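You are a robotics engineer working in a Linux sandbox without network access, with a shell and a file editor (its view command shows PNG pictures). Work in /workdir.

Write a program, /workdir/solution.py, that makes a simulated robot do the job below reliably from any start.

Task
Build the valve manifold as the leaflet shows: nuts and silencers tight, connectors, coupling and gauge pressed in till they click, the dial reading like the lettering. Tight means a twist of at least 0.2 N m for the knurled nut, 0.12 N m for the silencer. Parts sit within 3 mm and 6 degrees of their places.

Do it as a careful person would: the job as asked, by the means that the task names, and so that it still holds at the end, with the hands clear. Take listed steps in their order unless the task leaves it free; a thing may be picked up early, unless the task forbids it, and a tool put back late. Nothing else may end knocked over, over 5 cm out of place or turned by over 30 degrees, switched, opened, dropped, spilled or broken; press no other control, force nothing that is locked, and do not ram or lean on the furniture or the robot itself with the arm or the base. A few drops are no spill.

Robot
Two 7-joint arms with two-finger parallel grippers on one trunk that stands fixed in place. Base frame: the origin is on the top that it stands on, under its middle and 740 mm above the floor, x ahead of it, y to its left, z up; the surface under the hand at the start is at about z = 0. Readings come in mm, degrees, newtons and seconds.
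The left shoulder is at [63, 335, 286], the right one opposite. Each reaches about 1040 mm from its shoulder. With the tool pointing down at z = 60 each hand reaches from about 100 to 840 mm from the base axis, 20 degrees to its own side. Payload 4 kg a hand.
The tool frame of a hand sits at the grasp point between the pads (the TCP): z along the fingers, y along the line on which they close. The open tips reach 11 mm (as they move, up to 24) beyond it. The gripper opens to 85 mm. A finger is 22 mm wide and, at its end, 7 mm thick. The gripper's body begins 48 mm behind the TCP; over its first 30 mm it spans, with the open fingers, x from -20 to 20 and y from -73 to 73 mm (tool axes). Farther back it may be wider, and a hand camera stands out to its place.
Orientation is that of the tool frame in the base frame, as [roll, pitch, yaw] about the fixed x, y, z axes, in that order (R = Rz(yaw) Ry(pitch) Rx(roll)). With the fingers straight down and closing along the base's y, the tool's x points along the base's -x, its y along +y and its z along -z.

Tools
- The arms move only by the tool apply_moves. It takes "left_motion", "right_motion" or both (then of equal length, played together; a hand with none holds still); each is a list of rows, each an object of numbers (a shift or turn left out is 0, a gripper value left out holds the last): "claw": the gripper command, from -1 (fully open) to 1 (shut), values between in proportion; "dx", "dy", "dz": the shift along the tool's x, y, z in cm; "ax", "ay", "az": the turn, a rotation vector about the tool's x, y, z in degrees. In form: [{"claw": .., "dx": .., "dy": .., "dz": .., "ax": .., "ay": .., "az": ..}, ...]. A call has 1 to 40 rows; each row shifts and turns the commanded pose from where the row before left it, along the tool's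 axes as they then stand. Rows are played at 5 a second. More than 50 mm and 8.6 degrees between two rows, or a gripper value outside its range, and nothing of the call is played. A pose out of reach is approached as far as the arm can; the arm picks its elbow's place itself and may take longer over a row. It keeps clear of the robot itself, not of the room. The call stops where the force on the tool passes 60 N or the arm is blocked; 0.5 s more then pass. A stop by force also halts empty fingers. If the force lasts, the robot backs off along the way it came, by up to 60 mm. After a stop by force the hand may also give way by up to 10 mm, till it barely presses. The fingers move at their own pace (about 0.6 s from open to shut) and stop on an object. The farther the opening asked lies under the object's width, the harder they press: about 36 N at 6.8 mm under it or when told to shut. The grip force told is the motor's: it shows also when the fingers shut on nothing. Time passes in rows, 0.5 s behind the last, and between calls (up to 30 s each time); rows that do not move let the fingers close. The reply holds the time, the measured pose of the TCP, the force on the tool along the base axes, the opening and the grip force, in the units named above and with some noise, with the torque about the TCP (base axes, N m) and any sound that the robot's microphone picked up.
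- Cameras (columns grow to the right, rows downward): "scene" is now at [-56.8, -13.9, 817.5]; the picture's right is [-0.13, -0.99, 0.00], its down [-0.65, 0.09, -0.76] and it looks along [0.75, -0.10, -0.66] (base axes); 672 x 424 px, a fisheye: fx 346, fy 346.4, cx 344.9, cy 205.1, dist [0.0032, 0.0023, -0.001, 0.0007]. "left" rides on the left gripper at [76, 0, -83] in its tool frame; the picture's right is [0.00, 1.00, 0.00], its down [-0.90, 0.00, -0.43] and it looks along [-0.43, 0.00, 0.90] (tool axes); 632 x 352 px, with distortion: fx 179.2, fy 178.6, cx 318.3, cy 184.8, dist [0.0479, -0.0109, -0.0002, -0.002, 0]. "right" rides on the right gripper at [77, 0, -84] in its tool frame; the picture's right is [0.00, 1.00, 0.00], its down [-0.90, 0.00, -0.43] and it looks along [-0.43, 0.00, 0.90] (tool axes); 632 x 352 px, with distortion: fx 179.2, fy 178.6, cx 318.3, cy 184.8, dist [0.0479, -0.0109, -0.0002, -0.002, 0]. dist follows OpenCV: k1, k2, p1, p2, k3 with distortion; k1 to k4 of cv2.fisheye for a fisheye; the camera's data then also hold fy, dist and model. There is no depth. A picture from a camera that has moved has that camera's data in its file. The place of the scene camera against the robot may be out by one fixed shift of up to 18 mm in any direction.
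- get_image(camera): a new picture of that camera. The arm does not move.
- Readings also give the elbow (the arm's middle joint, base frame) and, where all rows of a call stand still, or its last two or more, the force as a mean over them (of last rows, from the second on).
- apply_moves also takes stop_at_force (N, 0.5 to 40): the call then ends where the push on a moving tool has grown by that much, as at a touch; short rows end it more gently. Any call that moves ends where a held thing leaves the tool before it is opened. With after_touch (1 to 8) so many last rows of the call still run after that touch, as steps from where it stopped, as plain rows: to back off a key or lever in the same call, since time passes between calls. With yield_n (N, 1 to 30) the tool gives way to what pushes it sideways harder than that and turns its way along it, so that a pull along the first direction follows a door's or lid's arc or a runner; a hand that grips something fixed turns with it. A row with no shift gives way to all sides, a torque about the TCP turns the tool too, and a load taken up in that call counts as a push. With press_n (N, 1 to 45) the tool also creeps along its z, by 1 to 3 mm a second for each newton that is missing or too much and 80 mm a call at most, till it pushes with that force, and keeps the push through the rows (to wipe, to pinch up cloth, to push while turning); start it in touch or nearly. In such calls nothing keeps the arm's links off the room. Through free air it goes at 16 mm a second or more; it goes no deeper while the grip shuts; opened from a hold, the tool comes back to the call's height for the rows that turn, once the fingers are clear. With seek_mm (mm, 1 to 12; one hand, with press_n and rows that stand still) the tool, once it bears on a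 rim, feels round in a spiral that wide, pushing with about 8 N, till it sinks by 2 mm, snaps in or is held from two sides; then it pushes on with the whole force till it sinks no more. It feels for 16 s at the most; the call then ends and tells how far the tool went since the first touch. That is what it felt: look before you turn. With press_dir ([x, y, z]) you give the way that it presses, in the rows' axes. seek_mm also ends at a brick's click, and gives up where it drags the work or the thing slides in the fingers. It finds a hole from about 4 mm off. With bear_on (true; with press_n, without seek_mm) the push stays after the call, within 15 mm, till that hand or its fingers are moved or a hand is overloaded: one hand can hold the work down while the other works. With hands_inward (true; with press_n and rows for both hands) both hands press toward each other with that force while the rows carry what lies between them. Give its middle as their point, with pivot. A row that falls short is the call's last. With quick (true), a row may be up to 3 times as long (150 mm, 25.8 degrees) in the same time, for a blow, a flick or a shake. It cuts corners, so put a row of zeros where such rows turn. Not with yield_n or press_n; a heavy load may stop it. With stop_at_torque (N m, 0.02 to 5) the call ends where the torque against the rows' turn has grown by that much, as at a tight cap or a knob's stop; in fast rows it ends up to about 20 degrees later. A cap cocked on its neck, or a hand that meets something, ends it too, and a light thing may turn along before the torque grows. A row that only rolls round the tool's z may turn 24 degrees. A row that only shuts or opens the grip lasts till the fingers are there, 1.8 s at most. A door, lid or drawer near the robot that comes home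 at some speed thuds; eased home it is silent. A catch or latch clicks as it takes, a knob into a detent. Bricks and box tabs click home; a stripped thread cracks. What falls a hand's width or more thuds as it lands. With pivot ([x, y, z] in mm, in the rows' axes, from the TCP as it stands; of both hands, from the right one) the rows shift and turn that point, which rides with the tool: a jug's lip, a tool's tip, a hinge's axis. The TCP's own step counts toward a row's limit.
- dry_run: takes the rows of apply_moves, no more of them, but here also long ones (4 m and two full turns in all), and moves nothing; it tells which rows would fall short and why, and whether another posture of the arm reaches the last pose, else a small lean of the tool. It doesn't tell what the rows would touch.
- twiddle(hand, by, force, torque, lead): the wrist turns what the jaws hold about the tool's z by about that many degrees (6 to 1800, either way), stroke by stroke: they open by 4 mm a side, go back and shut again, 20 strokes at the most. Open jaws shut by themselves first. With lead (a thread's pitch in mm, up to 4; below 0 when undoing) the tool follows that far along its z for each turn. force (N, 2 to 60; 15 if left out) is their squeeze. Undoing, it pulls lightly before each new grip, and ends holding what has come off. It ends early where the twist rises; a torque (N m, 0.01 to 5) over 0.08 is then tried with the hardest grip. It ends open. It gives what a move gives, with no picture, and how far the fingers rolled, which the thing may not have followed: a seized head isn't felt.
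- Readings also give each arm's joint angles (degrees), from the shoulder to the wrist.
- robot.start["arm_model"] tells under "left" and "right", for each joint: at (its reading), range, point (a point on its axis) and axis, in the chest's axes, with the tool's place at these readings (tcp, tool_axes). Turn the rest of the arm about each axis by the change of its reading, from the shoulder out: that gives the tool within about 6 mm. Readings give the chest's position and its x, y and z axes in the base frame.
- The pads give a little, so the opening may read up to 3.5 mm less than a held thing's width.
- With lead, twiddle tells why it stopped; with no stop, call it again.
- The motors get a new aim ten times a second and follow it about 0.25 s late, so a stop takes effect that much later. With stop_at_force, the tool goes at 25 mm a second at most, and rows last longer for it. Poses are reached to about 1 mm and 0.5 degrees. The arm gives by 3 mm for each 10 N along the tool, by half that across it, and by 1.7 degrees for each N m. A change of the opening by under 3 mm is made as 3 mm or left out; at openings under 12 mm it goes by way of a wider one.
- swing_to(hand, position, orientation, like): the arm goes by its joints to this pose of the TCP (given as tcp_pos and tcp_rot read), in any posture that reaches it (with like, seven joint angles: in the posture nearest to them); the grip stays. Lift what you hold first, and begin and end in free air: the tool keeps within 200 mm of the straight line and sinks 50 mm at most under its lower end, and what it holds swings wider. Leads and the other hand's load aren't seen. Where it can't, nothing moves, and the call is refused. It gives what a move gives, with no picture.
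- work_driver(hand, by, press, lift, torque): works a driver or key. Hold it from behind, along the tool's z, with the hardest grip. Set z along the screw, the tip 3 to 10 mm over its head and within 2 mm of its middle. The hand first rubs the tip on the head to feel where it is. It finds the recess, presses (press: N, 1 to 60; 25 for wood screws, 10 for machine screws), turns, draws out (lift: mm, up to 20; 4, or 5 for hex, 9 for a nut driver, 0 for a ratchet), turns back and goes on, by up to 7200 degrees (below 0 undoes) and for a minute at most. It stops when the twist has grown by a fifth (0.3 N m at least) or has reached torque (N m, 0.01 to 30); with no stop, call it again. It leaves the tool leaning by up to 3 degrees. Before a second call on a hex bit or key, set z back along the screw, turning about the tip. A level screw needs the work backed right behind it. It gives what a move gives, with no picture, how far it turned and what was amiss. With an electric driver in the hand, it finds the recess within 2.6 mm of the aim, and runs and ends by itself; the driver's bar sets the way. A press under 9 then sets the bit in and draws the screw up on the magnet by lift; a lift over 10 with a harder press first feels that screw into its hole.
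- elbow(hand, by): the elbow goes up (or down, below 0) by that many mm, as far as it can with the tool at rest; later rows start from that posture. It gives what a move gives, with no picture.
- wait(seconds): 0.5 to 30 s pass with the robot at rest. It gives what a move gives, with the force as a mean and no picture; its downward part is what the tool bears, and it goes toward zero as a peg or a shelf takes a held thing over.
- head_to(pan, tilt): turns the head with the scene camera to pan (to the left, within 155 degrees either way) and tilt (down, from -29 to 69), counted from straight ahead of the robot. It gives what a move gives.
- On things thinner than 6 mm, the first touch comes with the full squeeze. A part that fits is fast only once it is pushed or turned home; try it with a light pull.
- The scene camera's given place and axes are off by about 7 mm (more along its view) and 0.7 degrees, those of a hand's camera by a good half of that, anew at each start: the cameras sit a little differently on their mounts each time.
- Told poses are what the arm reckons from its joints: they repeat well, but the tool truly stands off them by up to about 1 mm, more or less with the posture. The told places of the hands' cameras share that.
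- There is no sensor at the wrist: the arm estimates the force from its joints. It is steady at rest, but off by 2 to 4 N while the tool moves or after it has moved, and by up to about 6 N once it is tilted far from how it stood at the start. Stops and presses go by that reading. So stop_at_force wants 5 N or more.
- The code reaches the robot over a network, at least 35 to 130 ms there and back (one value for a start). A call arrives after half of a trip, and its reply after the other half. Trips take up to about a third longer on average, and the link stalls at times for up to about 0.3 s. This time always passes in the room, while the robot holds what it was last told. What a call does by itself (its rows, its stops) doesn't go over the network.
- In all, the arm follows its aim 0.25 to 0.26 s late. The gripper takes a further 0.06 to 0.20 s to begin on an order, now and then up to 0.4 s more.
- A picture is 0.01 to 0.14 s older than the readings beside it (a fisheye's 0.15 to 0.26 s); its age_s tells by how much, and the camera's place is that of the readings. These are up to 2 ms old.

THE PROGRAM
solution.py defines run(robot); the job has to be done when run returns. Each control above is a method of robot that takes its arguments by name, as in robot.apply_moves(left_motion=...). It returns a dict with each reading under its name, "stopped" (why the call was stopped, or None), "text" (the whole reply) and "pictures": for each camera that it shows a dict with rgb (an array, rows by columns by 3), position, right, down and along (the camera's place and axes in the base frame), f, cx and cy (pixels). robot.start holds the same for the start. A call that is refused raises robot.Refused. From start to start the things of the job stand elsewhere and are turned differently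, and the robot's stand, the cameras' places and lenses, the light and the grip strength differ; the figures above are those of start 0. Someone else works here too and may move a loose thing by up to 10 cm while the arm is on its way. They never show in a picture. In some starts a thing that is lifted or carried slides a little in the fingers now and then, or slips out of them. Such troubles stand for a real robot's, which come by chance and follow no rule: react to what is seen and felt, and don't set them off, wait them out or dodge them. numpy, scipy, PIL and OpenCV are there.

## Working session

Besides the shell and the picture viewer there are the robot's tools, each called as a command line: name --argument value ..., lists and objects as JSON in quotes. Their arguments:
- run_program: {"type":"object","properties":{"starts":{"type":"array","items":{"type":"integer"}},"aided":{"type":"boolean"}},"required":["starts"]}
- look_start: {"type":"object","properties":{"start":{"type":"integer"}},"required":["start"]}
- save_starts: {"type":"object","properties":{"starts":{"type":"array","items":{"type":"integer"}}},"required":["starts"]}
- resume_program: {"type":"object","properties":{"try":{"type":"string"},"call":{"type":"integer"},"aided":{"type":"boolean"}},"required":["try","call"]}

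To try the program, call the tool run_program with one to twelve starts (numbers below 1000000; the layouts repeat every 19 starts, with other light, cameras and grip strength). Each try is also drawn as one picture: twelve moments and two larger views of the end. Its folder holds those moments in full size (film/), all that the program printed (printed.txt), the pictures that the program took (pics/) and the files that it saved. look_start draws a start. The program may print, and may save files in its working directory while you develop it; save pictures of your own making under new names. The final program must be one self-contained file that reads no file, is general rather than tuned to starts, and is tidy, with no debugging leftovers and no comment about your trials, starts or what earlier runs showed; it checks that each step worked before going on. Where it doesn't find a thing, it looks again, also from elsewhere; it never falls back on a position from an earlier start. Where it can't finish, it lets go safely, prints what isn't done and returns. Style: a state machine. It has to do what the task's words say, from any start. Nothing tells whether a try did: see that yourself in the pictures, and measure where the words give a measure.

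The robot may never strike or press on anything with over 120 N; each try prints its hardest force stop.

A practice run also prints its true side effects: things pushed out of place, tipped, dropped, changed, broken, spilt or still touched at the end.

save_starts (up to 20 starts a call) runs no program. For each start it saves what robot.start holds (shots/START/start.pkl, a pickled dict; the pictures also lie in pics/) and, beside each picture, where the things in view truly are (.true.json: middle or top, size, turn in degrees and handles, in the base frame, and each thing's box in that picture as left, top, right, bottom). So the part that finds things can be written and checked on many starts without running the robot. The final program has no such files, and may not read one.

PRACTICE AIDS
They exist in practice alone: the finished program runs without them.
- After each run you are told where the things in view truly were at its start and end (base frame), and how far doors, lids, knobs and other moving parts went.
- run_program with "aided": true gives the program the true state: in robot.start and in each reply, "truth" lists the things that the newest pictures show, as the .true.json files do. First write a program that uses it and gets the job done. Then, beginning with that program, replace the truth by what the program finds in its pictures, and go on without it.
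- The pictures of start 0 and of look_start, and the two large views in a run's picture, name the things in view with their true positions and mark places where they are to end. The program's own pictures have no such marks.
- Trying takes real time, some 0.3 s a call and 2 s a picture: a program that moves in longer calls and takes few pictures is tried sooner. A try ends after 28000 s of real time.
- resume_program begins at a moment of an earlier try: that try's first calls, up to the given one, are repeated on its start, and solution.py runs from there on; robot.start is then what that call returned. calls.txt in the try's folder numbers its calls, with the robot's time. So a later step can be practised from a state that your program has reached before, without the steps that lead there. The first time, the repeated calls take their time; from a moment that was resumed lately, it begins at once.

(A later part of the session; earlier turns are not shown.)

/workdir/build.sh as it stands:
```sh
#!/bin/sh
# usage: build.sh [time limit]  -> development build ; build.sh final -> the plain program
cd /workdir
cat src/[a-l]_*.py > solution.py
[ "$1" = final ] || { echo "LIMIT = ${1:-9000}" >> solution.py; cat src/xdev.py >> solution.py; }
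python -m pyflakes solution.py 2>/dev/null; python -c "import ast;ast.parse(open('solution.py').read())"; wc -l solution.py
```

```bash
cd /workdir && cat src/f_search.py; cat tmp/dev.py; ./build.sh 700
```

```text
# ---------------------------------------------------------------------------
# Finding shapes by their colours
# ---------------------------------------------------------------------------

# Means and spreads of warmth, greenness and brightness (logarithms), counted from those of the table's wood.
PALETTE = {'wood': [((0, 0, -.1), (.07, .025, .33))],
           'tray': [((-.41, 0, -.35), (.08, .022, .35))],
           'metal': [((-.39, -.045, .1), (.09, .025, .4))],
           'white': [((-.37, -.04, .2), (.09, .025, .4))],
           'grey': [((-.4, -.04, -.3), (.08, .03, .5))],
           'black': [((-.39, -.045, -1.45), (.12, .045, .48))],
           'blue': [((-1.15, -.1, -.5), (.18, .08, .45)), ((-1.22, .22, -.75), (.12, .16, .55))],
           'red': [((.66, -.29, -.3), (.2, .07, .45))],
           'brass': [((.38, .12, -.5), (.22, .055, .5)), ((-.12, .02, .28), (.17, .04, .2))],
           'bronze': [((.47, .1, -.6), (.17, .045, .42))],
           'paper': [((-.32, -.03, .15), (.08, .025, .3))]}
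ANYTHING = -1.
MOTLEY = ('paper', 'robot', 'hand', 'wall')


def shades(view):
    """Warmth, greenness and brightness of every pixel against the table in the same picture."""
    if 'shades' not in view.cache:
        L = np.log(cv2.GaussianBlur(view.rgb.astype(np.float32), (0, 0), .6) + 6)
        F = np.stack([L[..., 0] - L[..., 2], L[..., 1] - (L[..., 0] + L[..., 2]) / 2, L.mean(2)], -1)
        y, x = np.mgrid[:view.rows:6, :view.columns:6].reshape(2, -1)
        ground, some = view.on_level(np.c_[x, y], 0), F[y, x]
        likely = (ground[:, 0] > 0) & (np.hypot(*ground[:, :2].T) < 850) & (some[:, 1] > -.08) & (some[:, 2] > 3.8)
        some = some[likely] if likely.sum() > 100 else some
        F -= np.median(some[np.abs(some[:, 0] - np.percentile(some[:, 0], 85, method='lower')) < .1], axis=0)
        F[..., 0] = np.clip(F[..., 0], -1.25, .9)
        view.cache['shades'] = F
    return view.cache['shades']


def likelihood(features, colour):
    return np.max([-np.log(spread.prod() * 40) - 3.5 * np.log1p((((features - mean) / spread) ** 2).sum(-1) / 4)
                   for mean, spread in np.array(PALETTE[colour], np.float32)], axis=0)


def ball_entry(origin, rays, centres, radii):
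    along = rays @ (centres - origin).T
    inside = radii ** 2 - ((centres - origin) ** 2).sum(1) + along ** 2
    return np.where((inside > 0) & (along > 0), along - np.sqrt(np.abs(inside)), np.inf).min(1)


class Backdrop:
    """What a part of a picture would show of the known bodies alone, and how the picture differs from that."""

    def __init__(self, view, bodies, around=None, table='wood', telling=()):
        self.view, self.telling, self.maps = view, telling, {}
        low, high = vec(0, 0), vec(view.columns, view.rows)
        if around is not None:
            pixels = view.project(around)
            low, high = np.clip(pixels.min(0) - 4, 0, high - 8), np.clip(pixels.max(0) + 4, 8, high)
        self.corner = low.astype(int)
        (x0, y0), (x1, y1) = self.corner, np.maximum(high, low + 8).astype(int)
        self.features = shades(view)[y0:y1, x0:x1]
        y, x = np.mgrid[y0:y1:2, x0:x1:2]
        rays = view.rays(np.c_[x.ravel(), y.ravel()] + .5)
        depth = np.where(rays[:, 2] < -.05, -view.eye[2] / np.minimum(rays[:, 2], -.05), 5000.)
        colours = np.full(len(rays), table, 'U8')
        for shape, T in list(bodies) + view.hands() + [(TRUNK, np.eye(4))]:
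            t, index = shape.entry(carry(inverse(T), view.eye), rays @ T[:3, :3])
            nearer = (t > 0) & (t < depth)
            depth[nearer], colours[nearer] = t[nearer], np.array([s.colour for s in shape.solids])[index[nearer]]
        t = ball_entry(view.eye, rays, view.limbs[:, :3], view.limbs[:, 3])
        colours[t < depth], depth = 'robot', np.minimum(t, depth)

        def enlarged(values):
            return cv2.resize(values.reshape(x.shape).astype(np.float32), None, fx=2, fy=2,
                              interpolation=cv2.INTER_NEAREST)[:y1 - y0, :x1 - x0]
        self.depth = cv2.erode(enlarged(depth), np.ones((3, 3)))
        self.expected = np.full(self.depth.shape, ANYTHING - 2, np.float32)
        for colour in np.unique(colours):
            there = cv2.dilate(enlarged(colours == colour), np.ones((3, 3))) > 0
            fit = likelihood(self.features, colour) if colour in PALETTE else ANYTHING
            self.expected = np.where(there, np.maximum(self.expected, fit), self.expected)
        self.telling_nothing = cv2.dilate(enlarged(np.isin(colours, MOTLEY)), np.ones((5, 5))) > 0
        self.maps['known'] = np.clip(self.expected - ANYTHING, -2, 0).astype(np.float32)

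    def evidence(self, colour, points):
        """How much better the picture fits this colour at the points than it fits the known bodies."""
        if colour not in self.maps:
            fit = likelihood(self.features, colour) if colour in PALETTE else self.expected
            self.maps[colour] = np.clip(fit - self.expected, -3, 3).astype(np.float32)
            self.maps[colour] *= 3 if colour in self.telling else 1
            self.maps[colour][self.telling_nothing] = np.minimum(self.maps[colour][self.telling_nothing], 0)
        local = carry(inverse(self.view.pose), points)
        pixels = self.view.lens(local)
        shown = self.view.within(pixels, 1) & (local[..., 2] > 10)
        shown &= np.linalg.norm(local, axis=-1) < sample(self.depth, pixels - self.corner) + 6
        return np.where(shown, sample(self.maps[colour], pixels - self.corner), np.float32(0))


def facing_skin(view, shape, T):
    """The shape's skin points that face the camera, with their sizes in pixels and their colours."""
    points, normals, areas, colours = shape.skin
    to_eye = carry(inverse(T), view.eye) - points
    distance = np.linalg.norm(to_eye, axis=1)
    sizes = areas * (to_eye * normals).sum(1) * view.focal[0] ** 2 / distance ** 3
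    index = np.flatnonzero(sizes > 0)
    index = index[~hidden(view.eye, carry(T, points[index] + .7 * normals[index]), [(shape, T)])]
    return carry(T, points[index]), sizes[index], colours[index]


def support(backdrops, shape, T):
    """Evidence for the shape at this pose, summed over its pixels, and the number of these."""
    total = count = 0.
    for backdrop in backdrops:
        points, sizes, colours = facing_skin(backdrop.view, shape, T)
        for colour in np.unique(colours):
            evidence = backdrop.evidence(colour, points[colours == colour])
            total += evidence @ sizes[colours == colour]
            count += (evidence != 0) @ sizes[colours == colour]
    return total, count


def climb(merit, T, centre, steps):
    """Shifts and turns a pose about a point of its shape for as long as its merit grows."""
    best = merit(T)
    for mm, degrees in steps:
        moves = [shift(*centre) @ nudged(HERE, sign * move) @ shift(*-centre)
                 for move in np.diag([mm] * 3 + [degrees] * 3) for sign in (1, -1)]
        for _ in range(3):
            before = best
            for move in moves:
                value = merit(T @ move)
                if value > best:
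                    best, T = value, T @ move
            if best == before:
                break
    return T


def scan(backdrops, shape, poses, half, step):
    """Slides each pose over a level grid of this half width; gives the evidence and the shifts of the grid."""
    n = np.maximum(np.round(np.ones(2) * half / step), 1).astype(int)
    centre = poses[0][:3, 3] * (1, 1, 0)
    margin = math.ceil(max(np.abs(carry(T, shape.corners) - centre)[:, :2].max() for T in poses) / step) + 1
    grid = step * np.stack(np.meshgrid(*(np.arange(-k - margin, k + margin + 1) for k in n), [0], indexing='ij'), -1)
    totals = np.zeros((len(poses), *(2 * n + 1)), np.float32)
    for backdrop in backdrops:
        layers = {}
        for total, T in zip(totals, poses):
            points, sizes, colours = facing_skin(backdrop.view, shape, T)
            cells = np.round((points - centre) / step).astype(int) + (margin, margin, 0)
            for (i, j, level), size, colour in zip(cells.tolist(), sizes.tolist(), colours.tolist()):
                if (colour, level) not in layers:
                    layers[colour, level] = backdrop.evidence(colour, centre + grid[:, :, 0] + (0, 0, level * step))
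                total += size * layers[colour, level][i:i + total.shape[0], j:j + total.shape[1]]
    return totals.reshape(len(poses), -1), grid[margin:-margin, margin:-margin].reshape(-1, 3)


def best_poses(backdrops, shape, poses, half, step):
    """Each of the poses at its likeliest place within the half width, the likeliest first."""
    totals, shifts = scan(backdrops, shape, poses, half, step)
    return [moved(poses[i], shifts[totals[i].argmax()]) for i in np.argsort(-totals.max(1))]


@functools.lru_cache(maxsize=None)
def surround(shape):
    """A ring of ground about a shape; where a part lies by itself, that shows nothing strange."""
    return Shape([block((-5, 5), (-5, 5), (-1, 0), 'known', frame=turn(2, a) @ shift(shape.radius + 10))
                  for a in range(0, 360, 20)], spacing=8)


def best_places(backdrops, shape, poses, half, step, count):
    """The likeliest poses at a number of places that lie apart."""
    totals, shifts = scan(backdrops, shape, poses, half, step)
    ring = shift(*carry(poses[0], shape.middle)[:2], carry(poses[0], shape.corners)[:, 2].min())
    evidence, found = totals.max(0) + scan(backdrops, surround(shape), [ring], half, step)[0][0], []
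    while len(found) < count and evidence.max() > 0:
        k = evidence.argmax()
        found.append(moved(poses[totals[:, k].argmax()], shifts[k]))
        evidence[np.linalg.norm(shifts - shifts[k], axis=1) < 30] = 0
    return found
import sys,pickle,time,glob,os
import numpy as np
np.set_printoptions(precision=2,suppress=True,linewidth=170)
for f in sorted(glob.glob('/workdir/src/[a-l]_*.py')): exec(compile(open(f).read(),f,'exec'))
def rpy(a): return Rotation.from_euler('xyz',a,degrees=True).as_matrix()
def mkview(s,mounts):
    if 'png' in s['pic'] and 'rgb' not in s['pic']: s['pic']['rgb']=cv2.imdecode(s['pic']['png'],1)
    return View(s['cam'],s['pic'],mounts,{a:pose(s[a+'_tcp_pos'],rpy(s[a+'_tcp_rot'])) for a in ARMS},{a:s[a+'_gripper_width'] for a in ARMS},
      np.concatenate([link_balls(a,np.array(s[a+'_joint angles'])) for a in ARMS]+[hand_balls(pose(s[a+'_tcp_pos'],rpy(s[a+'_tcp_rot']))) for a in ARMS if a!=s['cam']]))
def load(run,mounts=None):
    if not os.path.isdir(f'/workdir/runs/{run}'): run=os.path.basename(glob.glob(f'/workdir/runs/{run}_*')[0])
    S=pickle.load(open(f'/workdir/runs/{run}/shots.pkl','rb'))
    if mounts is None and os.path.exists(f'/workdir/runs/{run}/extra.pkl'): mounts=pickle.load(open(f'/workdir/runs/{run}/extra.pkl','rb')).get('mounts')
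    mounts=mounts or {c:np.eye(4) for c in ('left','right','scene')}
    V=[mkview(s,mounts) for s in S]
    for v,s in zip(V,S): v.tag=s['tag']; v.raw=s
    return V,mounts
def overlay(view,bodies,sc=3,box=None,others=(),gain=1.,pad=25,dots=True):
    im=view.rgb[:,:,::-1]
    if gain!=1: im=(255*(im/255.)**(1/gain)).astype(np.uint8)
    pts=[]
    for i,(sh,T) in enumerate(bodies):
        idx,o=visible_edges(view,sh,T,[b for j,b in enumerate(bodies) if j!=i]+list(others)+view.hands())
        pts.append(view.project(carry(T,sh.points[idx])))
    pts=np.concatenate(pts) if pts else np.zeros((0,2))
    if box=='auto':
        if len(pts)==0: box=(0,0,40,40)
        else:
            a=np.maximum(pts.min(0)-pad,0).astype(int); b=np.minimum(pts.max(0)+pad,[view.columns,view.rows]).astype(int); box=(a[0],a[1],b[0],b[1])
    x0,y0,x1,y1=box or (0,0,view.columns,view.rows)
    if sc>20: sc=sc/max(x1-x0,y1-y0)
    im=cv2.resize(np.ascontiguousarray(im[y0:y1,x0:x1]),None,fx=sc,fy=sc,interpolation=cv2.INTER_CUBIC)
    if dots:
      for p in pts:
        c=((p-[x0,y0]+.5)*sc-.5); cv2.circle(im,(int(round(c[0])),int(round(c[1]))),1 if sc>2.5 else 0,(0,255,0),-1)
    return im
def tile(ims,cols,out='/workdir/tmp/m.png',labels=None):
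    h=max(i.shape[0] for i in ims); w=max(i.shape[1] for i in ims)
    M=np.zeros((-(-len(ims)//cols)*h,cols*w,3),np.uint8)
    for k,i in enumerate(ims):
        r,c=divmod(k,cols); M[r*h:r*h+i.shape[0],c*w:c*w+i.shape[1]]=i
        if labels: cv2.putText(M,str(labels[k]),(c*w+3,r*h+14),0,.5,(0,255,255),1)
    cv2.imwrite(out,M)
def ortho(view,T,xr,yr,sc,grid=5,gain=1.):
    xs=np.arange(xr[0],xr[1],1/sc); ys=np.arange(yr[1],yr[0],-1/sc)
    X,Y=np.meshgrid(xs,ys); uv=view.project(carry(T,np.stack([X,Y,0*X],-1))).astype(np.float32)
    im=cv2.remap(np.ascontiguousarray(view.rgb[:,:,::-1]),uv[...,0],uv[...,1],cv2.INTER_CUBIC)
    if gain!=1: im=(255*(im/255.)**(1/gain)).astype(np.uint8)
    if grid:
        for x in np.arange(np.ceil(xr[0]/grid)*grid,xr[1],grid):
            for y in np.arange(np.ceil(yr[0]/grid)*grid,yr[1],grid):
                c=(int(round((x-xr[0])*sc)),int(round((yr[1]-y)*sc)))
                cv2.drawMarker(im,c,(0,0,255) if x==0 or y==0 else (0,255,0),cv2.MARKER_CROSS,5 if x%(2*grid)==0 and y%(2*grid)==0 else 2,1)
    return im
def desc(T): return f"p{np.round(T[:3,3],2)} yaw{heading(T):.2f} tilt{angle_between(T[:3,2],UP):.2f}"
def fitdims(build,dims,poses,views,others=(),free=None,sigma=(3,3,3,2,2,2),its=4,reach=(3,2,1.5,1.5),holder=None,prior=2.):
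    """joint fit of named dims and poses; build(dims)->Shape with a huge spacing-independent sample layout"""
    dims=dict(dims); free=free or list(dims)
    fits=[Fit(None,T,sigma,holder) for T in poses]; d0=dict(dims)
    for it in range(its):
        sh=build(dims)
        for f in fits: f.shape=sh
        alt=[]
        for k in free:
            d=dict(dims); d[k]+=1e-4; s2=build(d)
            if len(s2.points)!=len(sh.points): d[k]-=2e-4; s2=build(d); alt.append((sh.points-s2.points)/1e-4 if len(s2.points)==len(sh.points) else 0*sh.points)
            else: alt.append((s2.points-sh.points)/1e-4)
        n=len(free)+6*len(fits); H=np.zeros((n,n)); g=np.zeros(n); rs=[]
        for i,f in enumerate(fits):
            for v in views:
                idx,o=visible_edges(v,sh,f.in_room(v),[(sh,q.in_room(v)) for q in fits if q is not f]+list(others)+v.hands())
                if len(idx)<4: continue
                r,l,s,Js,Jc=edge_equations(v,f,idx,reach[min(it,len(reach)-1)])
                w=l*s/(1+(r/.6)**2)**2*np.where(o|sh.is_mark[idx],1,.4); rs.append(r[s>0])
                J=np.zeros((len(idx),n)); J[:,:len(free)]=np.stack([(a[idx]*Js[:,:3]).sum(1) for a in alt],1); J[:,len(free)+6*i:len(free)+6*i+6]=Js
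                H+=J.T@(J*w[:,None]); g+=J.T@(w*r)
        st=np.r_[np.full(len(free),1/prior**2),np.tile(1/np.array(sigma,float)**2,len(fits))]
        pull=np.r_[[d0[k]-dims[k] for k in free],np.concatenate([offset(f.pose,f.prior) for f in fits])]
        C=np.linalg.inv(H+np.diag(st)); dl=C@(g+st*pull)
        for j,k in enumerate(free): dims[k]+=dl[j]
        for i,f in enumerate(fits): f.pose=nudged(f.pose,dl[len(free)+6*i:len(free)+6*i+6])
    print(' '.join(f'{k}={dims[k]:.2f}({np.sqrt(C[j,j]):.2f})' for j,k in enumerate(free)),'| med r',np.median(np.abs(np.concatenate(rs))).round(2))
    for f in fits: print('   ',desc(f.pose))
    return build(dims),[f.pose for f in fits],dims
def bundle(groups,views,cams=None,its=8,reach=(4,3,2,1.5),others=(),focal=False,quiet=False):
    """groups: list of dict(build,dims,poses,sigma,[holder],[views],[fixed],[prior]); joint fit with camera mounts (and focal scale)"""
    cams=cams or {}; names=list(cams); n=0
    for G in groups:
        G['free']=[k for k in G['dims'] if k not in G.get('fixed',())]; G['d0']=dict(G['dims']); G['at']=n; n+=len(G['free'])
        G['fits']=[Fit(None,T,G['sigma'],G.get('holder')) for T in G['poses']]; G['pat']=n; n+=6*len(G['fits'])
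    cat=n; n+=7*len(names); fs={c:1. for c in names}
    for it in range(its):
        H=np.zeros((n,n)); g=np.zeros(n); st=np.zeros(n); pull=np.zeros(n); rs=[]
        for G in groups:
            G['shape']=G['build'](G['dims'])
            for f in G['fits']: f.shape=G['shape']
        for G in groups:
            sh=G['shape']; alt=[]
            for k in G['free']:
                d=dict(G['dims']); d[k]+=1e-4; s2=G['build'](d)
                if len(s2.points)!=len(sh.points): d[k]-=2e-4; s2=G['build'](d); alt.append((sh.points-s2.points)/1e-4 if len(s2.points)==len(sh.points) else 0*sh.points)
                else: alt.append((s2.points-sh.points)/1e-4)
            m=len(alt); st[G['at']:G['at']+m]=1/G.get('prior',2.)**2; pull[G['at']:G['at']+m]=[G['d0'][k]-G['dims'][k] for k in G['free']]
            for i,f in enumerate(G['fits']):
                p=G['pat']+6*i; st[p:p+6]=1/f.sigma**2; pull[p:p+6]=offset(f.pose,f.prior)
                for v in G.get('views',views):
                    oth=[(q.shape,q.in_room(v)) for G2 in groups if v in G2.get('views',views) for q in G2['fits'] if q is not f]
                    idx,o=visible_edges(v,sh,f.in_room(v),oth+list(others)+v.hands())
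                    if len(idx)<4: continue
                    r,l,s,Js,Jc=edge_equations(v,f,idx,reach[min(it,len(reach)-1)])
                    w=l*s/(1+(r/max(.6,.3*reach[min(it,len(reach)-1)]))**2)**2*np.where(o|sh.is_mark[idx],1,.4); rs.append(r[s>0])
                    J=np.zeros((len(idx),n))
                    if m: J[:,G['at']:G['at']+m]=np.stack([(a[idx]*Js[:,:3]).sum(1) for a in alt],1)
                    J[:,p:p+6]=Js
                    if v.camera in names:
                        c=cat+7*names.index(v.camera); J[:,c:c+6]=Jc
                        Q=carry(inverse(v.pose)@f.in_room(v),sh.points[idx]); J[:,c+6]=-(Jc[:,0]*Q[:,0]+Jc[:,1]*Q[:,1])*.01
                    H+=J.T@(J*w[:,None]); g+=J.T@(w*r)
        for j,c in enumerate(names):
            p=cat+7*j; st[p:p+6]=1/np.array(cams[c],float)**2; pull[p:p+6]=offset(views[0].mounts[c],np.eye(4)); st[p+6]=1 if focal else 1e12; pull[p+6]=(1-fs[c])*100
        C=np.linalg.inv(H+np.diag(st)); dl=C@(g+st*pull)
        for G in groups:
            for j,k in enumerate(G['free']): G['dims'][k]+=dl[G['at']+j]
            for i,f in enumerate(G['fits']): f.pose=nudged(f.pose,dl[G['pat']+6*i:G['pat']+6*i+6])
        for j,c in enumerate(names):
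            p=cat+7*j; views[0].mounts[c]=nudged(views[0].mounts[c],dl[p:p+6]); fs[c]*=1+dl[p+6]*.01
            for v in set(views)|{v for G in groups for v in G.get('views',[])}:
                if v.camera==c: v.focal=v.focal*(1+dl[p+6]*.01)
    sd=np.sqrt(np.diag(C))
    for G in groups:
        G['shape']=G['build'](G['dims']); G['poses']=[f.pose for f in G['fits']]
        if quiet: continue
        print(G.get('name',''),' '.join(f"{k}={G['dims'][k]:.2f}({sd[G['at']+j]:.2f})" for j,k in enumerate(G['free'])))
        for f in G['fits']: print('    ',desc(f.pose))
    for j,c in enumerate(names): print(c,offset(np.eye(4),views[0].mounts[c]),sd[cat+7*j:cat+7*j+7],'f',round(fs[c],4))
    print('med r',np.median(np.abs(np.concatenate(rs))).round(3))
    return groups
def layout(n):
    s=19+n
    return load(os.path.basename(glob.glob(f'/workdir/runs/00[89]_start{s}')[0]))[0]
def truth(n):
    import json
    return json.load(open(f'/workdir/shots/{n}/pics/000_scene.true.json'))['things']
def close(n,calibrated=False):
    run=os.path.basename(glob.glob(f'/workdir/runs/01[67]_start{57+n}')[0])
    V,m=load(run,None if calibrated else {c:np.eye(4) for c in ('left','right','scene')})
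    return V,m,pickle.load(open(f'/workdir/runs/{run}/extra.pkl','rb'))['places']
def close2(n):
    C=pickle.load(open('/workdir/tmp/close.pkl','rb'))[n]
    run=os.path.basename(glob.glob(f'/workdir/runs/01[67]_start{57+n}')[0])
    V,m=load(run,C['mounts']); inv={v:k for k,v in NAMES.items()}; inv['wall']=WALL
    return V,{inv[k]:T for k,T in C['places'].items()}
2607 solution.py
```

run_program --starts '[0,3,4,6]' --aided true

```text
start 0: the program ran to its end; ended at 714 s after 320 calls; force stops 0; side effects: none; picture: runs/018_start0/film.png
truly, at the start (base frame, mm): valve manifold middle [320.0, -192.0, 49.0], turned 3.0 degrees; seal plate middle [227.0, 262.0, 31.0], turned -88.0 degrees; valve body middle [302.0, 264.0, 37.0], turned -88.0 degrees; solenoid coil middle [400.0, 267.0, 38.0], turned -88.0 degrees; seal plate middle [229.0, 201.0, 31.0], turned -88.0 degrees; valve body middle [304.0, 203.0, 37.0], turned -88.0 degrees; solenoid coil middle [402.0, 206.0, 38.0], turned -88.0 degrees; seal plate middle [231.0, 140.0, 31.0], turned -88.0 degrees; valve body middle [306.0, 142.0, 37.0], turned -88.0 degrees; solenoid coil middle [404.0, 145.0, 38.0], turned -88.0 degrees; knurled nut middle [222.0, -339.0, 29.0], turned 180.0 degrees; coil connector middle [374.0, -508.0, 12.0], turned 4.0 degrees; knurled nut middle [222.0, -400.0, 29.0], turned 180.0 degrees; coil connector middle [175.0, -392.0, 12.0], turned -92.0 degrees; knurled nut middle [222.0, -461.0, 29.0], turned 180.0 degrees; coil connector middle [288.0, -461.0, 31.0], turned -90.0 degrees
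truly, at the end (base frame, mm): valve manifold middle [320.0, -192.0, 49.0], turned 3.0 degrees; seal plate middle [227.0, 262.0, 31.0], turned -88.0 degrees; valve body middle [302.0, 264.0, 37.0], turned -88.0 degrees; solenoid coil middle [400.0, 267.0, 38.0], turned -88.0 degrees; seal plate middle [229.0, 201.0, 31.0], turned -88.0 degrees; valve body middle [304.0, 203.0, 37.0], turned -88.0 degrees; solenoid coil middle [402.0, 206.0, 38.0], turned -88.0 degrees; seal plate middle [231.0, 140.0, 31.0], turned -88.0 degrees; valve body middle [306.0, 142.0, 37.0], turned -88.0 degrees; solenoid coil middle [404.0, 145.0, 38.0], turned -88.0 degrees; knurled nut middle [221.0, -339.0, 29.0], turned 180.0 degrees; coil connector middle [374.0, -508.0, 12.0], turned 4.0 degrees; knurled nut middle [221.0, -400.0, 29.0], turned 180.0 degrees; coil connector middle [175.0, -392.0, 12.0], turned -92.0 degrees; knurled nut middle [221.0, -461.0, 29.0], turned 180.0 degrees; coil connector middle [287.0, -461.0, 31.0], turned -90.0 degrees
t264 Setback in lift: stopped in row 10 (right hand): the held thing left the tool; the commanded pose is now the measured one
t335 Setback in lift: stopped in row 6 (right hand): the held thing left the tool; the commanded pose is now the measured one
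t714 Not done: 1 x silencer
t714 Not done: 3 x seal plate
t714 Not done: 3 x valve body
t714 Not done: 3 x coil
t714 Not done: 3 x knurled nut
t714 Not done: 3 x connector
t714 Not done: 1 x gauge
t714 Not done: 1 x coupling

start 3: the program ran to its end; ended at 721 s after 331 calls; force stops 0; side effects: none; picture: runs/018_start3/film.png
truly, at the start (base frame, mm): valve manifold middle [259.0, -194.0, 49.0], turned -48.0 degrees; seal plate middle [216.0, 178.0, 31.0], turned -80.0 degrees; valve body middle [289.0, 192.0, 37.0], turned -80.0 degrees; solenoid coil middle [386.0, 210.0, 38.0], turned -80.0 degrees; seal plate middle [227.0, 118.0, 31.0], turned -80.0 degrees; valve body middle [300.0, 132.0, 37.0], turned -80.0 degrees; solenoid coil middle [397.0, 150.0, 38.0], turned -80.0 degrees; seal plate middle [238.0, 58.0, 31.0], turned -80.0 degrees; valve body middle [311.0, 72.0, 37.0], turned -80.0 degrees; solenoid coil middle [408.0, 90.0, 38.0], turned -80.0 degrees; knurled nut middle [222.0, -439.0, 29.0], turned 180.0 degrees; coil connector middle [462.0, -401.0, 12.0], turned 159.0 degrees; knurled nut middle [222.0, -500.0, 29.0], turned 180.0 degrees; coil connector middle [288.0, -500.0, 31.0], turned -90.0 degrees; knurled nut middle [222.0, -561.0, 29.0], turned 180.0 degrees; coil connector middle [288.0, -561.0, 31.0], turned -90.0 degrees
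truly, at the end (base frame, mm): valve manifold middle [259.0, -194.0, 49.0], turned -48.0 degrees; seal plate middle [216.0, 178.0, 31.0], turned -80.0 degrees; valve body middle [289.0, 192.0, 37.0], turned -80.0 degrees; solenoid coil middle [386.0, 210.0, 38.0], turned -80.0 degrees; seal plate middle [227.0, 118.0, 31.0], turned -80.0 degrees; valve body middle [300.0, 132.0, 37.0], turned -80.0 degrees; solenoid coil middle [397.0, 150.0, 38.0], turned -80.0 degrees; seal plate middle [238.0, 58.0, 31.0], turned -80.0 degrees; valve body middle [311.0, 72.0, 37.0], turned -80.0 degrees; solenoid coil middle [408.0, 90.0, 38.0], turned -80.0 degrees; knurled nut middle [222.0, -439.0, 29.0], turned 180.0 degrees; coil connector middle [462.0, -401.0, 12.0], turned 159.0 degrees; knurled nut middle [222.0, -500.0, 29.0], turned 180.0 degrees; coil connector middle [288.0, -500.0, 31.0], turned -90.0 degrees; knurled nut middle [222.0, -561.0, 29.0], turned 180.0 degrees; coil connector middle [288.0, -561.0, 31.0], turned -90.0 degrees
t517 Setback in carry: stopped (right hand): the held thing left the tool; the commanded pose is now the measured one
t637 Setback in lift: stopped in row 4 (right hand): the held thing left the tool; the commanded pose is now the measured one
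t721 Not done: 1 x silencer
t721 Not done: 3 x seal plate
t721 Not done: 3 x valve body
t721 Not done: 3 x coil
t721 Not done: 3 x knurled nut
t721 Not done: 3 x connector
t721 Not done: 1 x gauge
t721 Not done: 1 x coupling

start 4: the program ran to its end; ended at 718 s after 298 calls; force stops 0; side effects: none; picture: runs/018_start4/film.png
truly, at the start (base frame, mm): valve manifold middle [428.0, 308.0, 49.0], turned 5.0 degrees; seal plate middle [629.0, 613.0, 31.0], turned -137.0 degrees; valve body middle [680.0, 558.0, 37.0], turned -137.0 degrees; solenoid coil middle [747.0, 486.0, 38.0], turned -137.0 degrees; seal plate middle [584.0, 571.0, 31.0], turned -137.0 degrees; valve body middle [636.0, 516.0, 37.0], turned -137.0 degrees; solenoid coil middle [702.0, 444.0, 38.0], turned -137.0 degrees; seal plate middle [540.0, 529.0, 31.0], turned -137.0 degrees; valve body middle [591.0, 474.0, 37.0], turned -137.0 degrees; solenoid coil middle [658.0, 403.0, 38.0], turned -137.0 degrees; knurled nut middle [199.0, 157.0, 29.0], turned 138.0 degrees; coil connector middle [247.0, 113.0, 31.0], turned -132.0 degrees; knurled nut middle [158.0, 112.0, 29.0], turned 138.0 degrees; coil connector middle [374.0, 65.0, 12.0], turned 110.0 degrees; knurled nut middle [117.0, 67.0, 29.0], turned 138.0 degrees; coil connector middle [165.0, 22.0, 31.0], turned -132.0 degrees
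truly, at the end (base frame, mm): valve manifold middle [428.0, 308.0, 49.0], turned 5.0 degrees; seal plate middle [629.0, 613.0, 31.0], turned -137.0 degrees; valve body middle [680.0, 558.0, 37.0], turned -137.0 degrees; solenoid coil middle [747.0, 486.0, 38.0], turned -137.0 degrees; seal plate middle [584.0, 571.0, 31.0], turned -137.0 degrees; valve body middle [636.0, 516.0, 37.0], turned -137.0 degrees; solenoid coil middle [702.0, 444.0, 38.0], turned -137.0 degrees; seal plate middle [368.0, 325.0, 30.0], turned 4.0 degrees; valve body middle [591.0, 474.0, 37.0], turned -137.0 degrees; solenoid coil middle [658.0, 403.0, 38.0], turned -137.0 degrees; knurled nut middle [199.0, 157.0, 29.0], turned 138.0 degrees; coil connector middle [247.0, 113.0, 31.0], turned -132.0 degrees; knurled nut middle [157.0, 112.0, 29.0], turned 138.0 degrees; coil connector middle [374.0, 65.0, 12.0], turned 110.0 degrees; knurled nut middle [116.0, 67.0, 29.0], turned 138.0 degrees; coil connector middle [165.0, 22.0, 31.0], turned -132.0 degrees
t718 Not done: 2 x seal plate
t718 Not done: 3 x valve body
t718 Not done: 3 x coil
t718 Not done: 3 x knurled nut
t718 Not done: 3 x connector
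t718 Not done: 1 x gauge
t718 Not done: 1 x coupling

start 6: the program ran to its end; ended at 716 s after 350 calls; force stops 0; side effects: none; picture: runs/018_start6/film.png
truly, at the start (base frame, mm): valve manifold middle [480.0, 303.0, 49.0], turned 93.0 degrees; seal plate middle [619.0, 602.0, 31.0], turned -129.0 degrees; valve body middle [678.0, 555.0, 37.0], turned -129.0 degrees; solenoid coil middle [754.0, 494.0, 38.0], turned -129.0 degrees; seal plate middle [581.0, 554.0, 31.0], turned -129.0 degrees; valve body middle [640.0, 508.0, 37.0], turned -129.0 degrees; solenoid coil middle [716.0, 447.0, 38.0], turned -129.0 degrees; seal plate middle [543.0, 507.0, 31.0], turned -129.0 degrees; valve body middle [602.0, 460.0, 37.0], turned -129.0 degrees; solenoid coil middle [678.0, 399.0, 38.0], turned -129.0 degrees; knurled nut middle [200.0, 169.0, 29.0], turned 135.0 degrees; coil connector middle [247.0, 122.0, 31.0], turned -135.0 degrees; knurled nut middle [157.0, 126.0, 29.0], turned 135.0 degrees; coil connector middle [385.0, 47.0, 12.0], turned 164.0 degrees; knurled nut middle [114.0, 83.0, 29.0], turned 135.0 degrees; coil connector middle [128.0, -25.0, 19.0], turned 108.0 degrees
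truly, at the end (base frame, mm): valve manifold middle [479.0, 302.0, 49.0], turned 93.0 degrees; seal plate middle [457.0, 301.0, 30.0], turned 92.0 degrees; valve body middle [678.0, 555.0, 37.0], turned -129.0 degrees; solenoid coil middle [754.0, 494.0, 38.0], turned -129.0 degrees; seal plate middle [454.0, 359.0, 30.0], turned 93.0 degrees; valve body middle [466.0, 243.0, 47.0], turned 93.0 degrees; solenoid coil middle [716.0, 447.0, 38.0], turned -129.0 degrees; seal plate middle [461.0, 243.0, 30.0], turned 93.0 degrees; valve body middle [463.0, 301.0, 47.0], turned 94.0 degrees; solenoid coil middle [678.0, 399.0, 38.0], turned -129.0 degrees; knurled nut middle [200.0, 169.0, 29.0], turned 135.0 degrees; coil connector middle [247.0, 122.0, 31.0], turned -135.0 degrees; knurled nut middle [157.0, 126.0, 29.0], turned 135.0 degrees; coil connector middle [385.0, 47.0, 12.0], turned 164.0 degrees; knurled nut middle [114.0, 83.0, 29.0], turned 135.0 degrees; coil connector middle [128.0, -25.0, 19.0], turned 108.0 degrees
t650 Setback in lift: stopped in row 9 (left hand): the held thing left the tool; the commanded pose is now the measured one
t716 Not done: 1 x valve body
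t716 Not done: 3 x coil
t716 Not done: 3 x knurled nut
t716 Not done: 3 x connector
t716 Not done: 1 x gauge
t716 Not done: 1 x coupling
```

```bash
cd /workdir; cut -c1-230 runs/018_start0/log.txt | grep -v 'look #'
```

```text
[0s c0] survey  left
    seek leaflet m0.62 d[0. 0. 0.]
    seek ve parts m0.62 d[0. 0. 0.]
    seek ld plate m0.69 d[0. 0. 0.]
    seek fittings m0.81 d[0. 0. 0.]
[32s c13] inspect  left
    seek ld plate m0.95 d[ 4.1 17.4  1.1]
    seek ld plate m0.95 d[-0.  0. -0.]
    seek ld plate m0.55 d[ 6.3 -1.   0.2]
    seek ld plate m0.95 d[-6.9 -0.8 -0.2]
    seek ld plate m0.91 d[0.7 1.4 0.1]
    seek ld plate m0.94 d[-0.  0. -0.]
    seek ld plate m0.58 d[ 6.8 -2.6  0.3]
    seek ld plate m0.94 d[-6.8  2.6 -0.2]
    seek ld plate m0.92 d[ 0.1  0.1 -0. ]
    calibrate m0.90 [ 1.  -1.1  0.4 -0.3 -0.5  0.8]
    refit fittings m0.16 d[-0.6 -0.9 -0.1]
    seek fittings m0.92 d[-16.9   8.4   0.4]
    refit fittings m0.93 d[-0.  0. -0.]
    refit fittings m0.90 d[ 0.2 -0.2  0. ]
    seek leaflet m0.91 d[-16.7  -0.3   0.2]
    seek ve parts m0.75 d[-13.8   0.7   0.8]
    add connector p[ 294.5 -460.3   22.3] yaw-89.7 tilt0.2 placed
    add gauge p[ 422.6 -400.    21.8] yaw-90.3 tilt0.2 placed
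    identify silencer c2.2 m0.85 M2.97 p[ 506.7 -473.1   13.3] yaw-169.8 tilt102.0
    identify silencer c1.9 m0.83 M2.41 p[ 465.6 -298.5   12.9] yaw0.6 tilt102.9
    identify silencer c1.2 m0.33 M1.28 p[ 170.1 -379.4   27.1] yaw-2.5 tilt130.0
    identify silencer c1.7 m0.35 M1.62 p[ 364.4 -508.8   32.6] yaw22.2 tilt154.1
    identify connector c1.8 m0.80 M2.46 p[ 183.  -384.2   12. ] yaw-172.2 tilt90.0
    identify connector c1.9 m0.81 M2.41 p[ 366.8 -500.    12. ] yaw113.5 tilt90.0
    identify coupling c1.4 m0.36 M1.65 p[ 175.3 -387.4   19.7] yaw-15.2 tilt126.6
    identify coupling c1.3 m0.43 M1.57 p[ 369.5 -506.8   21.9] yaw74.1 tilt130.0
    identify coupling c1.1 m0.79 M1.90 p[ 240.9 -550.     9.1] yaw-67.4 tilt90.0
    add silencer p[ 506.7 -473.1   13.3] yaw-169.8 tilt102.0 loose
    add connector p[ 183.  -384.2   12. ] yaw-172.2 tilt90.0 loose
    add connector p[ 366.8 -500.    12. ] yaw113.5 tilt90.0 loose
    add silencer p[ 465.6 -298.5   12.9] yaw0.6 tilt102.9 loose
    add coupling p[ 240.9 -550.     9.1] yaw-67.4 tilt90.0 loose
   leaflet p[497.4 -12.8   0. ] yaw-90.6 tilt0.0
   tray of valve parts p[329.7 205.2   0. ] yaw-88.2 tilt0.0
   manifold plate p[ 320.  -191.4    0. ] yaw3.1 tilt0.0
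   tray of fittings p[ 325.1 -399.5   -0. ] yaw-90.3 tilt0.0
   wall p[735.4 -15.5   0. ] yaw-90.6 tilt0.0
   connector pocket p[ 294.5 -460.3   22.3] yaw-89.7 tilt0.2
   gauge pocket p[ 422.6 -400.    21.8] yaw-90.3 tilt0.2
   silencer loose p[ 506.7 -473.1   13.3] yaw-169.8 tilt102.0
   connector loose p[ 183.  -384.2   12. ] yaw-172.2 tilt90.0
   connector loose p[ 366.8 -500.    12. ] yaw113.5 tilt90.0
   silencer loose p[ 465.6 -298.5   12.9] yaw0.6 tilt102.9
   coupling loose p[ 240.9 -550.     9.1] yaw-67.4 tilt90.0
   missing []
[94s c44] choose  right
  PLAN right c82 w23 table | lean3v sl0 op14 arc(0, 168) at[ 507. -473.   13.] | lean3v sl0 op14 arc(0, 168) at[352. -27.  13.] cpu16
[94s c44] approach silencer right
    refit fittings m0.88 d[-0.1  0.7  0.2]
    identify silencer c2.2 m0.89 M3.16 p[ 507.3 -472.3   13.3] yaw-170.4 tilt102.0
    add silencer p[ 507.3 -472.3   13.3] yaw-170.4 tilt102.0 loose
[136s c51] choose silencer right
  PLAN right c94 w23 table | lean3v sl0 op14 arc(0, 168) at[ 507. -472.   13.] | lean3v sl0 op14 arc(0, 168) at[247. -12.  13.] cpu24
[136s c51] approach silencer right
    part c2.0 m0.96 [-0.2  0.1 -0.4 -0.   0.2  0. ]
    part c1.8 m0.89 [-0.2  0.  -0.  -0.   0.3  0.1]
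[169s c58] grasp silencer right
    feel short-0.6 miss[-0.6 -0.1] 
    grip 22.9
[174s c61] lift silencer right
[179s c64] carry silencer right
    hold [ 0.2 -0.5  0.1  0.   0.9  0. ] 
[184s c67] insert silencer right
    hold [-0.5 -0.1  0.   0.   0.1 -0. ] 
    c72 apply_moves {'stop_at_force': 7.0} z29.6 F[1.2, 0.8, 0.4] w22.9 stop:stopped in row 8 (right hand): the force on the tool changed by as muc heard:None {"right joints allow a turn about the tool's z of": [120.0, -360.0], 's
    feel short1.3 miss[0.6 0.2] h-0.2
[191s c72] release silencer right
    add silencer p[247.3 -11.5  13.1] yaw30.0 tilt102.1 loose
[196s c77] choose silencer right
  PLAN right c94 w23 pocket | lean42v sl0 op14 arc(0, 168) at[247. -11.  13.] | lean60^ sl0 op14 arc(0, 168) at[ 359. -399.   25.] cpu0
[196s c77] approach silencer right
    identify silencer c1.9 m0.73 M2.48 p[246.2 -11.8  13.3] yaw-151.7 tilt102.0
    add silencer p[246.2 -11.8  13.3] yaw-151.7 tilt102.0 loose
[207s c84] choose silencer right
  PLAN right c85 w23 pocket | lean42v sl0 op14 arc(0, 168) at[246. -12.  13.] | lean60^ sl0 op14 arc(0, 168) at[ 359. -399.   25.] cpu0
[207s c84] approach silencer right
    part c2.6 m0.92 [ 0.6 -0.1  0.3  0.  -0.6 -0.1]
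    part c2.6 m0.86 [-0.1 -0.   0.1  0.   0.   0. ]
[216s c92] grasp silencer right
    feel short-0.5 miss[-0.   0.2] 
    grip 22.3
[221s c95] lift silencer right
[226s c98] carry silencer right
    hold [-0.1  0.2 -0.  -0.  -0.1 -0. ] 
    refit fittings m0.96 d[ 1.1 -2.4 -0.2]
[235s c102] insert silencer right
    hold [ 0.2  0.4 -0.  -0.  -0.8 -0.1] 
    refit fittings m0.85 d[-0.4  0.3  0. ]
    feel short0.4 miss[1.2 0.4] h-1.5
[241s c107] release silencer right
    add silencer p[ 357.1 -400.2   22. ] yaw14.7 tilt0.0 placed
[246s c112] verify silencer right
    refit fittings m0.80 d[-0.  -0.5  0. ]
    standing silencer c1.5 m0.65 [ 0.1  0.4  1.  -0.3  0.1  0. ]
  -> standing
[246s c112] choose silencer right
  PLAN right c24 w23 seat | lean0v sl0 op14 arc(0, 168) at[ 357. -400.   23.] | lean0^ sl0 op14 arc[-72, 48] at[ 429. -155.   28.] cpu2
[246s c112] approach silencer right
    refit fittings m0.91 d[-0.6  1.2 -0. ]
    part c2.0 m0.68 [-0.7 -0.5 -0.   0.   0.  -0. ]
    refit fittings m0.86 d[0.1 0.4 0. ]
    part c2.2 m0.69 [-0.1  0.1  0.  -0.   0.  -0. ]
[256s c120] grasp silencer right
    feel short0.3 miss[-0.2 -0.1] 
    grip 22.9
[261s c123] lift silencer right
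    c124 apply_moves {'stop_at_force': 20} z94.5 F[0.6, 0.6, -1.5] w0.0 stop:stopped in row 10 (right hand): the held thing left the tool; the comm heard:None {"right joints allow a turn about the tool's z of": [350.0, -150.0], 's
!! Setback in lift: stopped in row 10 (right hand): the held thing left the tool; the commanded pose is now the measured one
[264s c124] recover silencer right
[266s c126] choose silencer right
[266s c126] search silencer right
    refit ld plate m0.80 d[ 0.9 -0.5 -0. ]
    refit fittings m0.92 d[ 0.1 -0.2 -0.1]
    identify silencer c2.4 m0.87 M3.53 p[ 335.4 -398.2   35.3] yaw-94.4 tilt102.0
    identify silencer c1.1 m0.24 M0.94 p[ 362.8 -300.1   34.3] yaw174.8 tilt178.7
    add silencer p[ 335.4 -398.2   35.3] yaw-94.4 tilt102.0 loose
[277s c133] choose silencer right
  PLAN right c82 w23 table | lean3v sl0 op14 arc(0, 168) at[ 335. -398.   35.] | lean3v sl0 op14 arc(0, 168) at[228.  -7.  13.] cpu15
[277s c133] approach silencer right
    refit fittings m0.89 d[-0.1  0.2 -0. ]
    identify silencer c2.5 m0.67 M3.41 p[ 335.4 -398.2   35.1] yaw-99.6 tilt102.8
    add silencer p[ 335.4 -398.2   35.1] yaw-99.6 tilt102.8 loose
[305s c140] choose silencer right
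  PLAN right c85 w23 table | lean5v sl4 op14 arc(0, 168) at[ 335. -398.   35.] | lean3v sl0 op14 arc(0, 168) at[228.  -7.  13.] cpu13
[305s c140] approach silencer right
    part c2.4 m0.79 [-0.  -0.   0.1 -0.1  0.8  0.2]
    part c2.1 m0.76 [ 0.1  0.  -0.1 -0.   0.   0. ]
[329s c147] grasp silencer right
    feel short0.2 miss[-0.4  0.4] 
    grip 22.9
[334s c150] lift silencer right
    c151 apply_moves {'stop_at_force': 20} z76.6 F[1.0, 0.3, -1.0] w0.0 stop:stopped in row 6 (right hand): the held thing left the tool; the comma heard:None {"right joints allow a turn about the tool's z of": [270.0, -240.0], 's
!! Setback in lift: stopped in row 6 (right hand): the held thing left the tool; the commanded pose is now the measured one
[335s c151] recover silencer right
[337s c153] choose silencer right
[337s c153] search silencer right
    refit ld plate m0.79 d[-0.2 -0.2 -0.2]
    refit fittings m0.92 d[ 0.1 -0.1  0.1]
    identify silencer c2.4 m0.88 M3.58 p[ 338.  -400.    33.7] yaw-100.8 tilt102.3
    identify silencer c0.8 m0.16 M0.67 p[ 289.6 -300.4   34.5] yaw-179.5 tilt164.2
    add silencer p[ 338.  -400.    33.7] yaw-100.8 tilt102.3 loose
[349s c160] choose silencer right
  PLAN right c91 w23 table | lean18v sl1 op14 arc(0, 168) at[ 338. -400.   34.] | lean18v sl0 op14 arc(0, 168) at[228.  -7.  13.] cpu12
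[349s c160] approach silencer right
    refit fittings m0.90 d[-0.1 -0.1 -0. ]
    identify silencer c2.3 m0.80 M3.27 p[ 338.4 -399.9   35.3] yaw-94.0 tilt102.0
    add silencer p[ 338.4 -399.9   35.3] yaw-94.0 tilt102.0 loose
[374s c167] choose silencer right
  PLAN right c89 w23 table | lean18v sl0 op14 arc(0, 168) at[ 338. -400.   35.] | lean18v sl0 op14 arc(0, 168) at[228.  -7.  13.] cpu19
[374s c167] approach silencer right
    part c2.1 m0.76 [-0.3  0.  -0.1 -0.   0.4  0.1]
    part c2.0 m0.78 [-0.2 -0.   0.2 -0.   0.7  0.1]
[402s c174] grasp silencer right
    feel short0.2 miss[-0.4 -0.2] 
    grip 22.9
[406s c177] lift silencer right
[411s c180] carry silencer right
    hold [-0.1  0.2  0.1 -0.   0.4 -0. ] 
[419s c184] insert silencer right
    hold [-0.3  0.1  0.   0.   0.4  0. ] 
    feel short1.7 miss[-0.3  0. ] h-0.4
[426s c189] release silencer right
    add silencer p[228.8  -6.9  12.9] yaw-60.1 tilt101.9 loose
[431s c194] choose silencer right
  PLAN right c73 w23 pocket | lean57^ sl0 op14 arc(0, 168) at[229.  -7.  13.] | lean45v sl0 op14 arc(0, 168) at[ 358. -400.   25.] cpu1
[431s c194] approach silencer right
    identify silencer c2.1 m0.81 M2.90 p[229.8  -8.2  13.3] yaw120.9 tilt102.0
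    add silencer p[229.8  -8.2  13.3] yaw120.9 tilt102.0 loose
[444s c201] choose silencer right
  PLAN right c74 w23 pocket | lean42v sl0 op14 arc(0, 168) at[230.  -8.  13.] | lean60^ sl0 op14 arc(0, 168) at[ 358. -400.   25.] cpu0
[444s c201] approach silencer right
    part c2.6 m0.91 [ 0.8 -0.   0.2 -0.   0.2  0. ]
    part c2.6 m0.84 [ 0.  -0.   0.2 -0.  -0.1 -0. ]
[454s c209] grasp silencer right
    feel short-0.3 miss[ 0.2 -0.4] 
    grip 22.9
[458s c212] lift silencer right
[463s c215] carry silencer right
    hold [ 0.7 -0.1  0.3  0.   0.4  0. ] 
    refit fittings m0.97 d[ 0.5 -1.6 -0. ]
[474s c219] insert silencer right
    hold [-0.  -0.3  0.   0.  -0.2  0. ] 
    refit fittings m0.84 d[-0.1  0.3 -0. ]
    feel short1.0 miss[0.1 0.1] h-0.8
[480s c224] release silencer right
    add silencer p[ 356.6 -400.1   21.9] yaw14.7 tilt0.0 placed
[485s c229] verify silencer right
    refit fittings m0.84 d[-0.  -0.   0.1]
    standing silencer c1.4 m0.59 [ 0.2  0.2  0.8 -0.2  0.1  0. ]
  -> standing
[485s c229] choose silencer right
  PLAN right c34 w23 seat | lean0v sl0 op14 arc(0, 168) at[ 357. -400.   23.] | lean0^ sl0 op14 arc[-72, 48] at[ 430. -157.   28.] cpu2
[485s c229] approach silencer right
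    refit fittings m0.91 d[-0.4  1.4 -0.1]
    part c2.1 m0.66 [-0.4 -0.4 -0.   0.   0.  -0.1]
    refit fittings m0.87 d[-0.1  0.1  0. ]
    part c2.2 m0.69 [-0.4 -0.1 -0.  -0.  -0.  -0. ]
[496s c237] grasp silencer right
    feel short-0.5 miss[-0.2 -0.2] 
    grip 22.9
[500s c240] lift silencer right
[505s c243] carry silencer right
    hold [-0.2  0.7  0.2 -0.  -0.6  0. ] 
    refit ld plate m0.95 d[-0.9  1.4  0.1]
[509s c246] insert silencer right
    hold [ 0.1 -0.2  0.1 -0.1 -0.3  0. ] 
    refit ld plate m0.93 d[-0.1 -0.1 -0. ]
    c251 apply_moves {'stop_at_force': 7.0} z60.2 F[0.4, 0.4, -0.4] w22.3 stop:stopped in row 4 (right hand): the force on the tool changed by as muc heard:None {"right joints allow a turn about the tool's z of": [360.0, -80.0], '
    feel short8.0 miss[-0.4  0.1] h5.8
[515s c251] tighten silencer right
    c274 twiddle {'by': 90.0, 'force': 15, 'lead': 1.4, 'torque': 0.2} z60.0 F[1.4, 0.3, -0.6] w34.5 stop:None heard:None {'left_mean force': [2.1, -1.4, -0.54], 'right_mean force': [1.18, 0.29, -0.79], 'fingers rolled': 90.0, 'st
    c276 twiddle {'by': 90.0, 'force': 15, 'lead': 1.4, 'torque': 0.2} z54.9 F[1.1, 1.7, -0.6] w34.5 stop:None heard:None {'left_mean force': [2.07, -1.39, -0.59], 'right_mean force': [1.16, 1.71, -0.67], 'fingers rolled': 90.0, '
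    c278 twiddle {'by': 90.0, 'force': 15, 'lead': 1.4, 'torque': 0.2} z54.9 F[0.9, 0.0, -0.3] w34.5 stop:None heard:None {'left_mean force': [2.05, -1.35, -0.63], 'right_mean force': [0.74, 0.18, -0.43], 'fingers rolled': 90.0, '
    c280 twiddle {'by': 90.0, 'force': 15, 'lead': 1.4, 'torque': 0.2} z55.1 F[0.7, -0.5, -0.3] w34.5 stop:the twist at the wrist rose to the torque asked for heard:None {'left_mean force': [2.07, -1.34, -0.63], 'right_mean force'
[630s c280] release silencer right
    add silencer p[ 428.6 -155.1   28. ] yaw93.0 tilt0.0 placed
[637s c285] verify silencer right
    refit ld plate m0.90 d[ 0.  -0.2  0.1]
    standing silencer c2.4 m0.69 [-0.1 -0.2 -0.3  0.1 -0.   0. ]
  -> HOME
[637s c285] choose silencer right
  PLAN right c114 w23 table | lean14^ sl6 op14 arc(0, 168) at[ 466. -299.   13.] | lean12^ sl0 op14 arc(0, 168) at[228.  -7.  13.] cpu10
[637s c285] approach silencer right
    refit fittings m0.87 d[-0.3 -0.4 -0.1]
    identify silencer c2.2 m0.81 M2.94 p[ 466.  -298.4   13.3] yaw-2.8 tilt102.0
    add silencer p[ 466.  -298.4   13.3] yaw-2.8 tilt102.0 loose
[663s c293] choose silencer right
  PLAN right c107 w23 table | lean12v sl0 op14 arc(0, 168) at[ 466. -298.   13.] | lean12v sl0 op14 arc(0, 168) at[228.  -7.  13.] cpu10
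[663s c293] approach silencer right
    part c2.3 m0.93 [-0.2 -0.1  0.4 -0.  -0.2 -0.1]
    part c2.4 m0.89 [ 0.1  0.  -0.1 -0.  -0.5 -0.1]
[681s c300] grasp silencer right
    feel short0.6 miss[0.2 0.1] 
    grip 22.9
[686s c303] lift silencer right
[691s c306] carry silencer right
    hold [ 0.1 -0.4  0.4 -0.   1.2  0. ] 
[695s c309] insert silencer right
    hold [ 0.2 -0.2  0.1  0.  -0.3  0. ] 
    feel short1.8 miss[-0.3  0.1] h-0.4
[702s c314] release silencer right
    add silencer p[228.1  -6.7  12.9] yaw-60.2 tilt102.0 loose
[707s c319] choose silencer right
[707s c319] finish silencer right
!! Not done: 1 x silencer
!! Not done: 3 x seal plate
!! Not done: 3 x valve body
!! Not done: 3 x coil
!! Not done: 3 x knurled nut
!! Not done: 3 x connector
!! Not done: 1 x gauge
!! Not done: 1 x coupling
END 713.6
```

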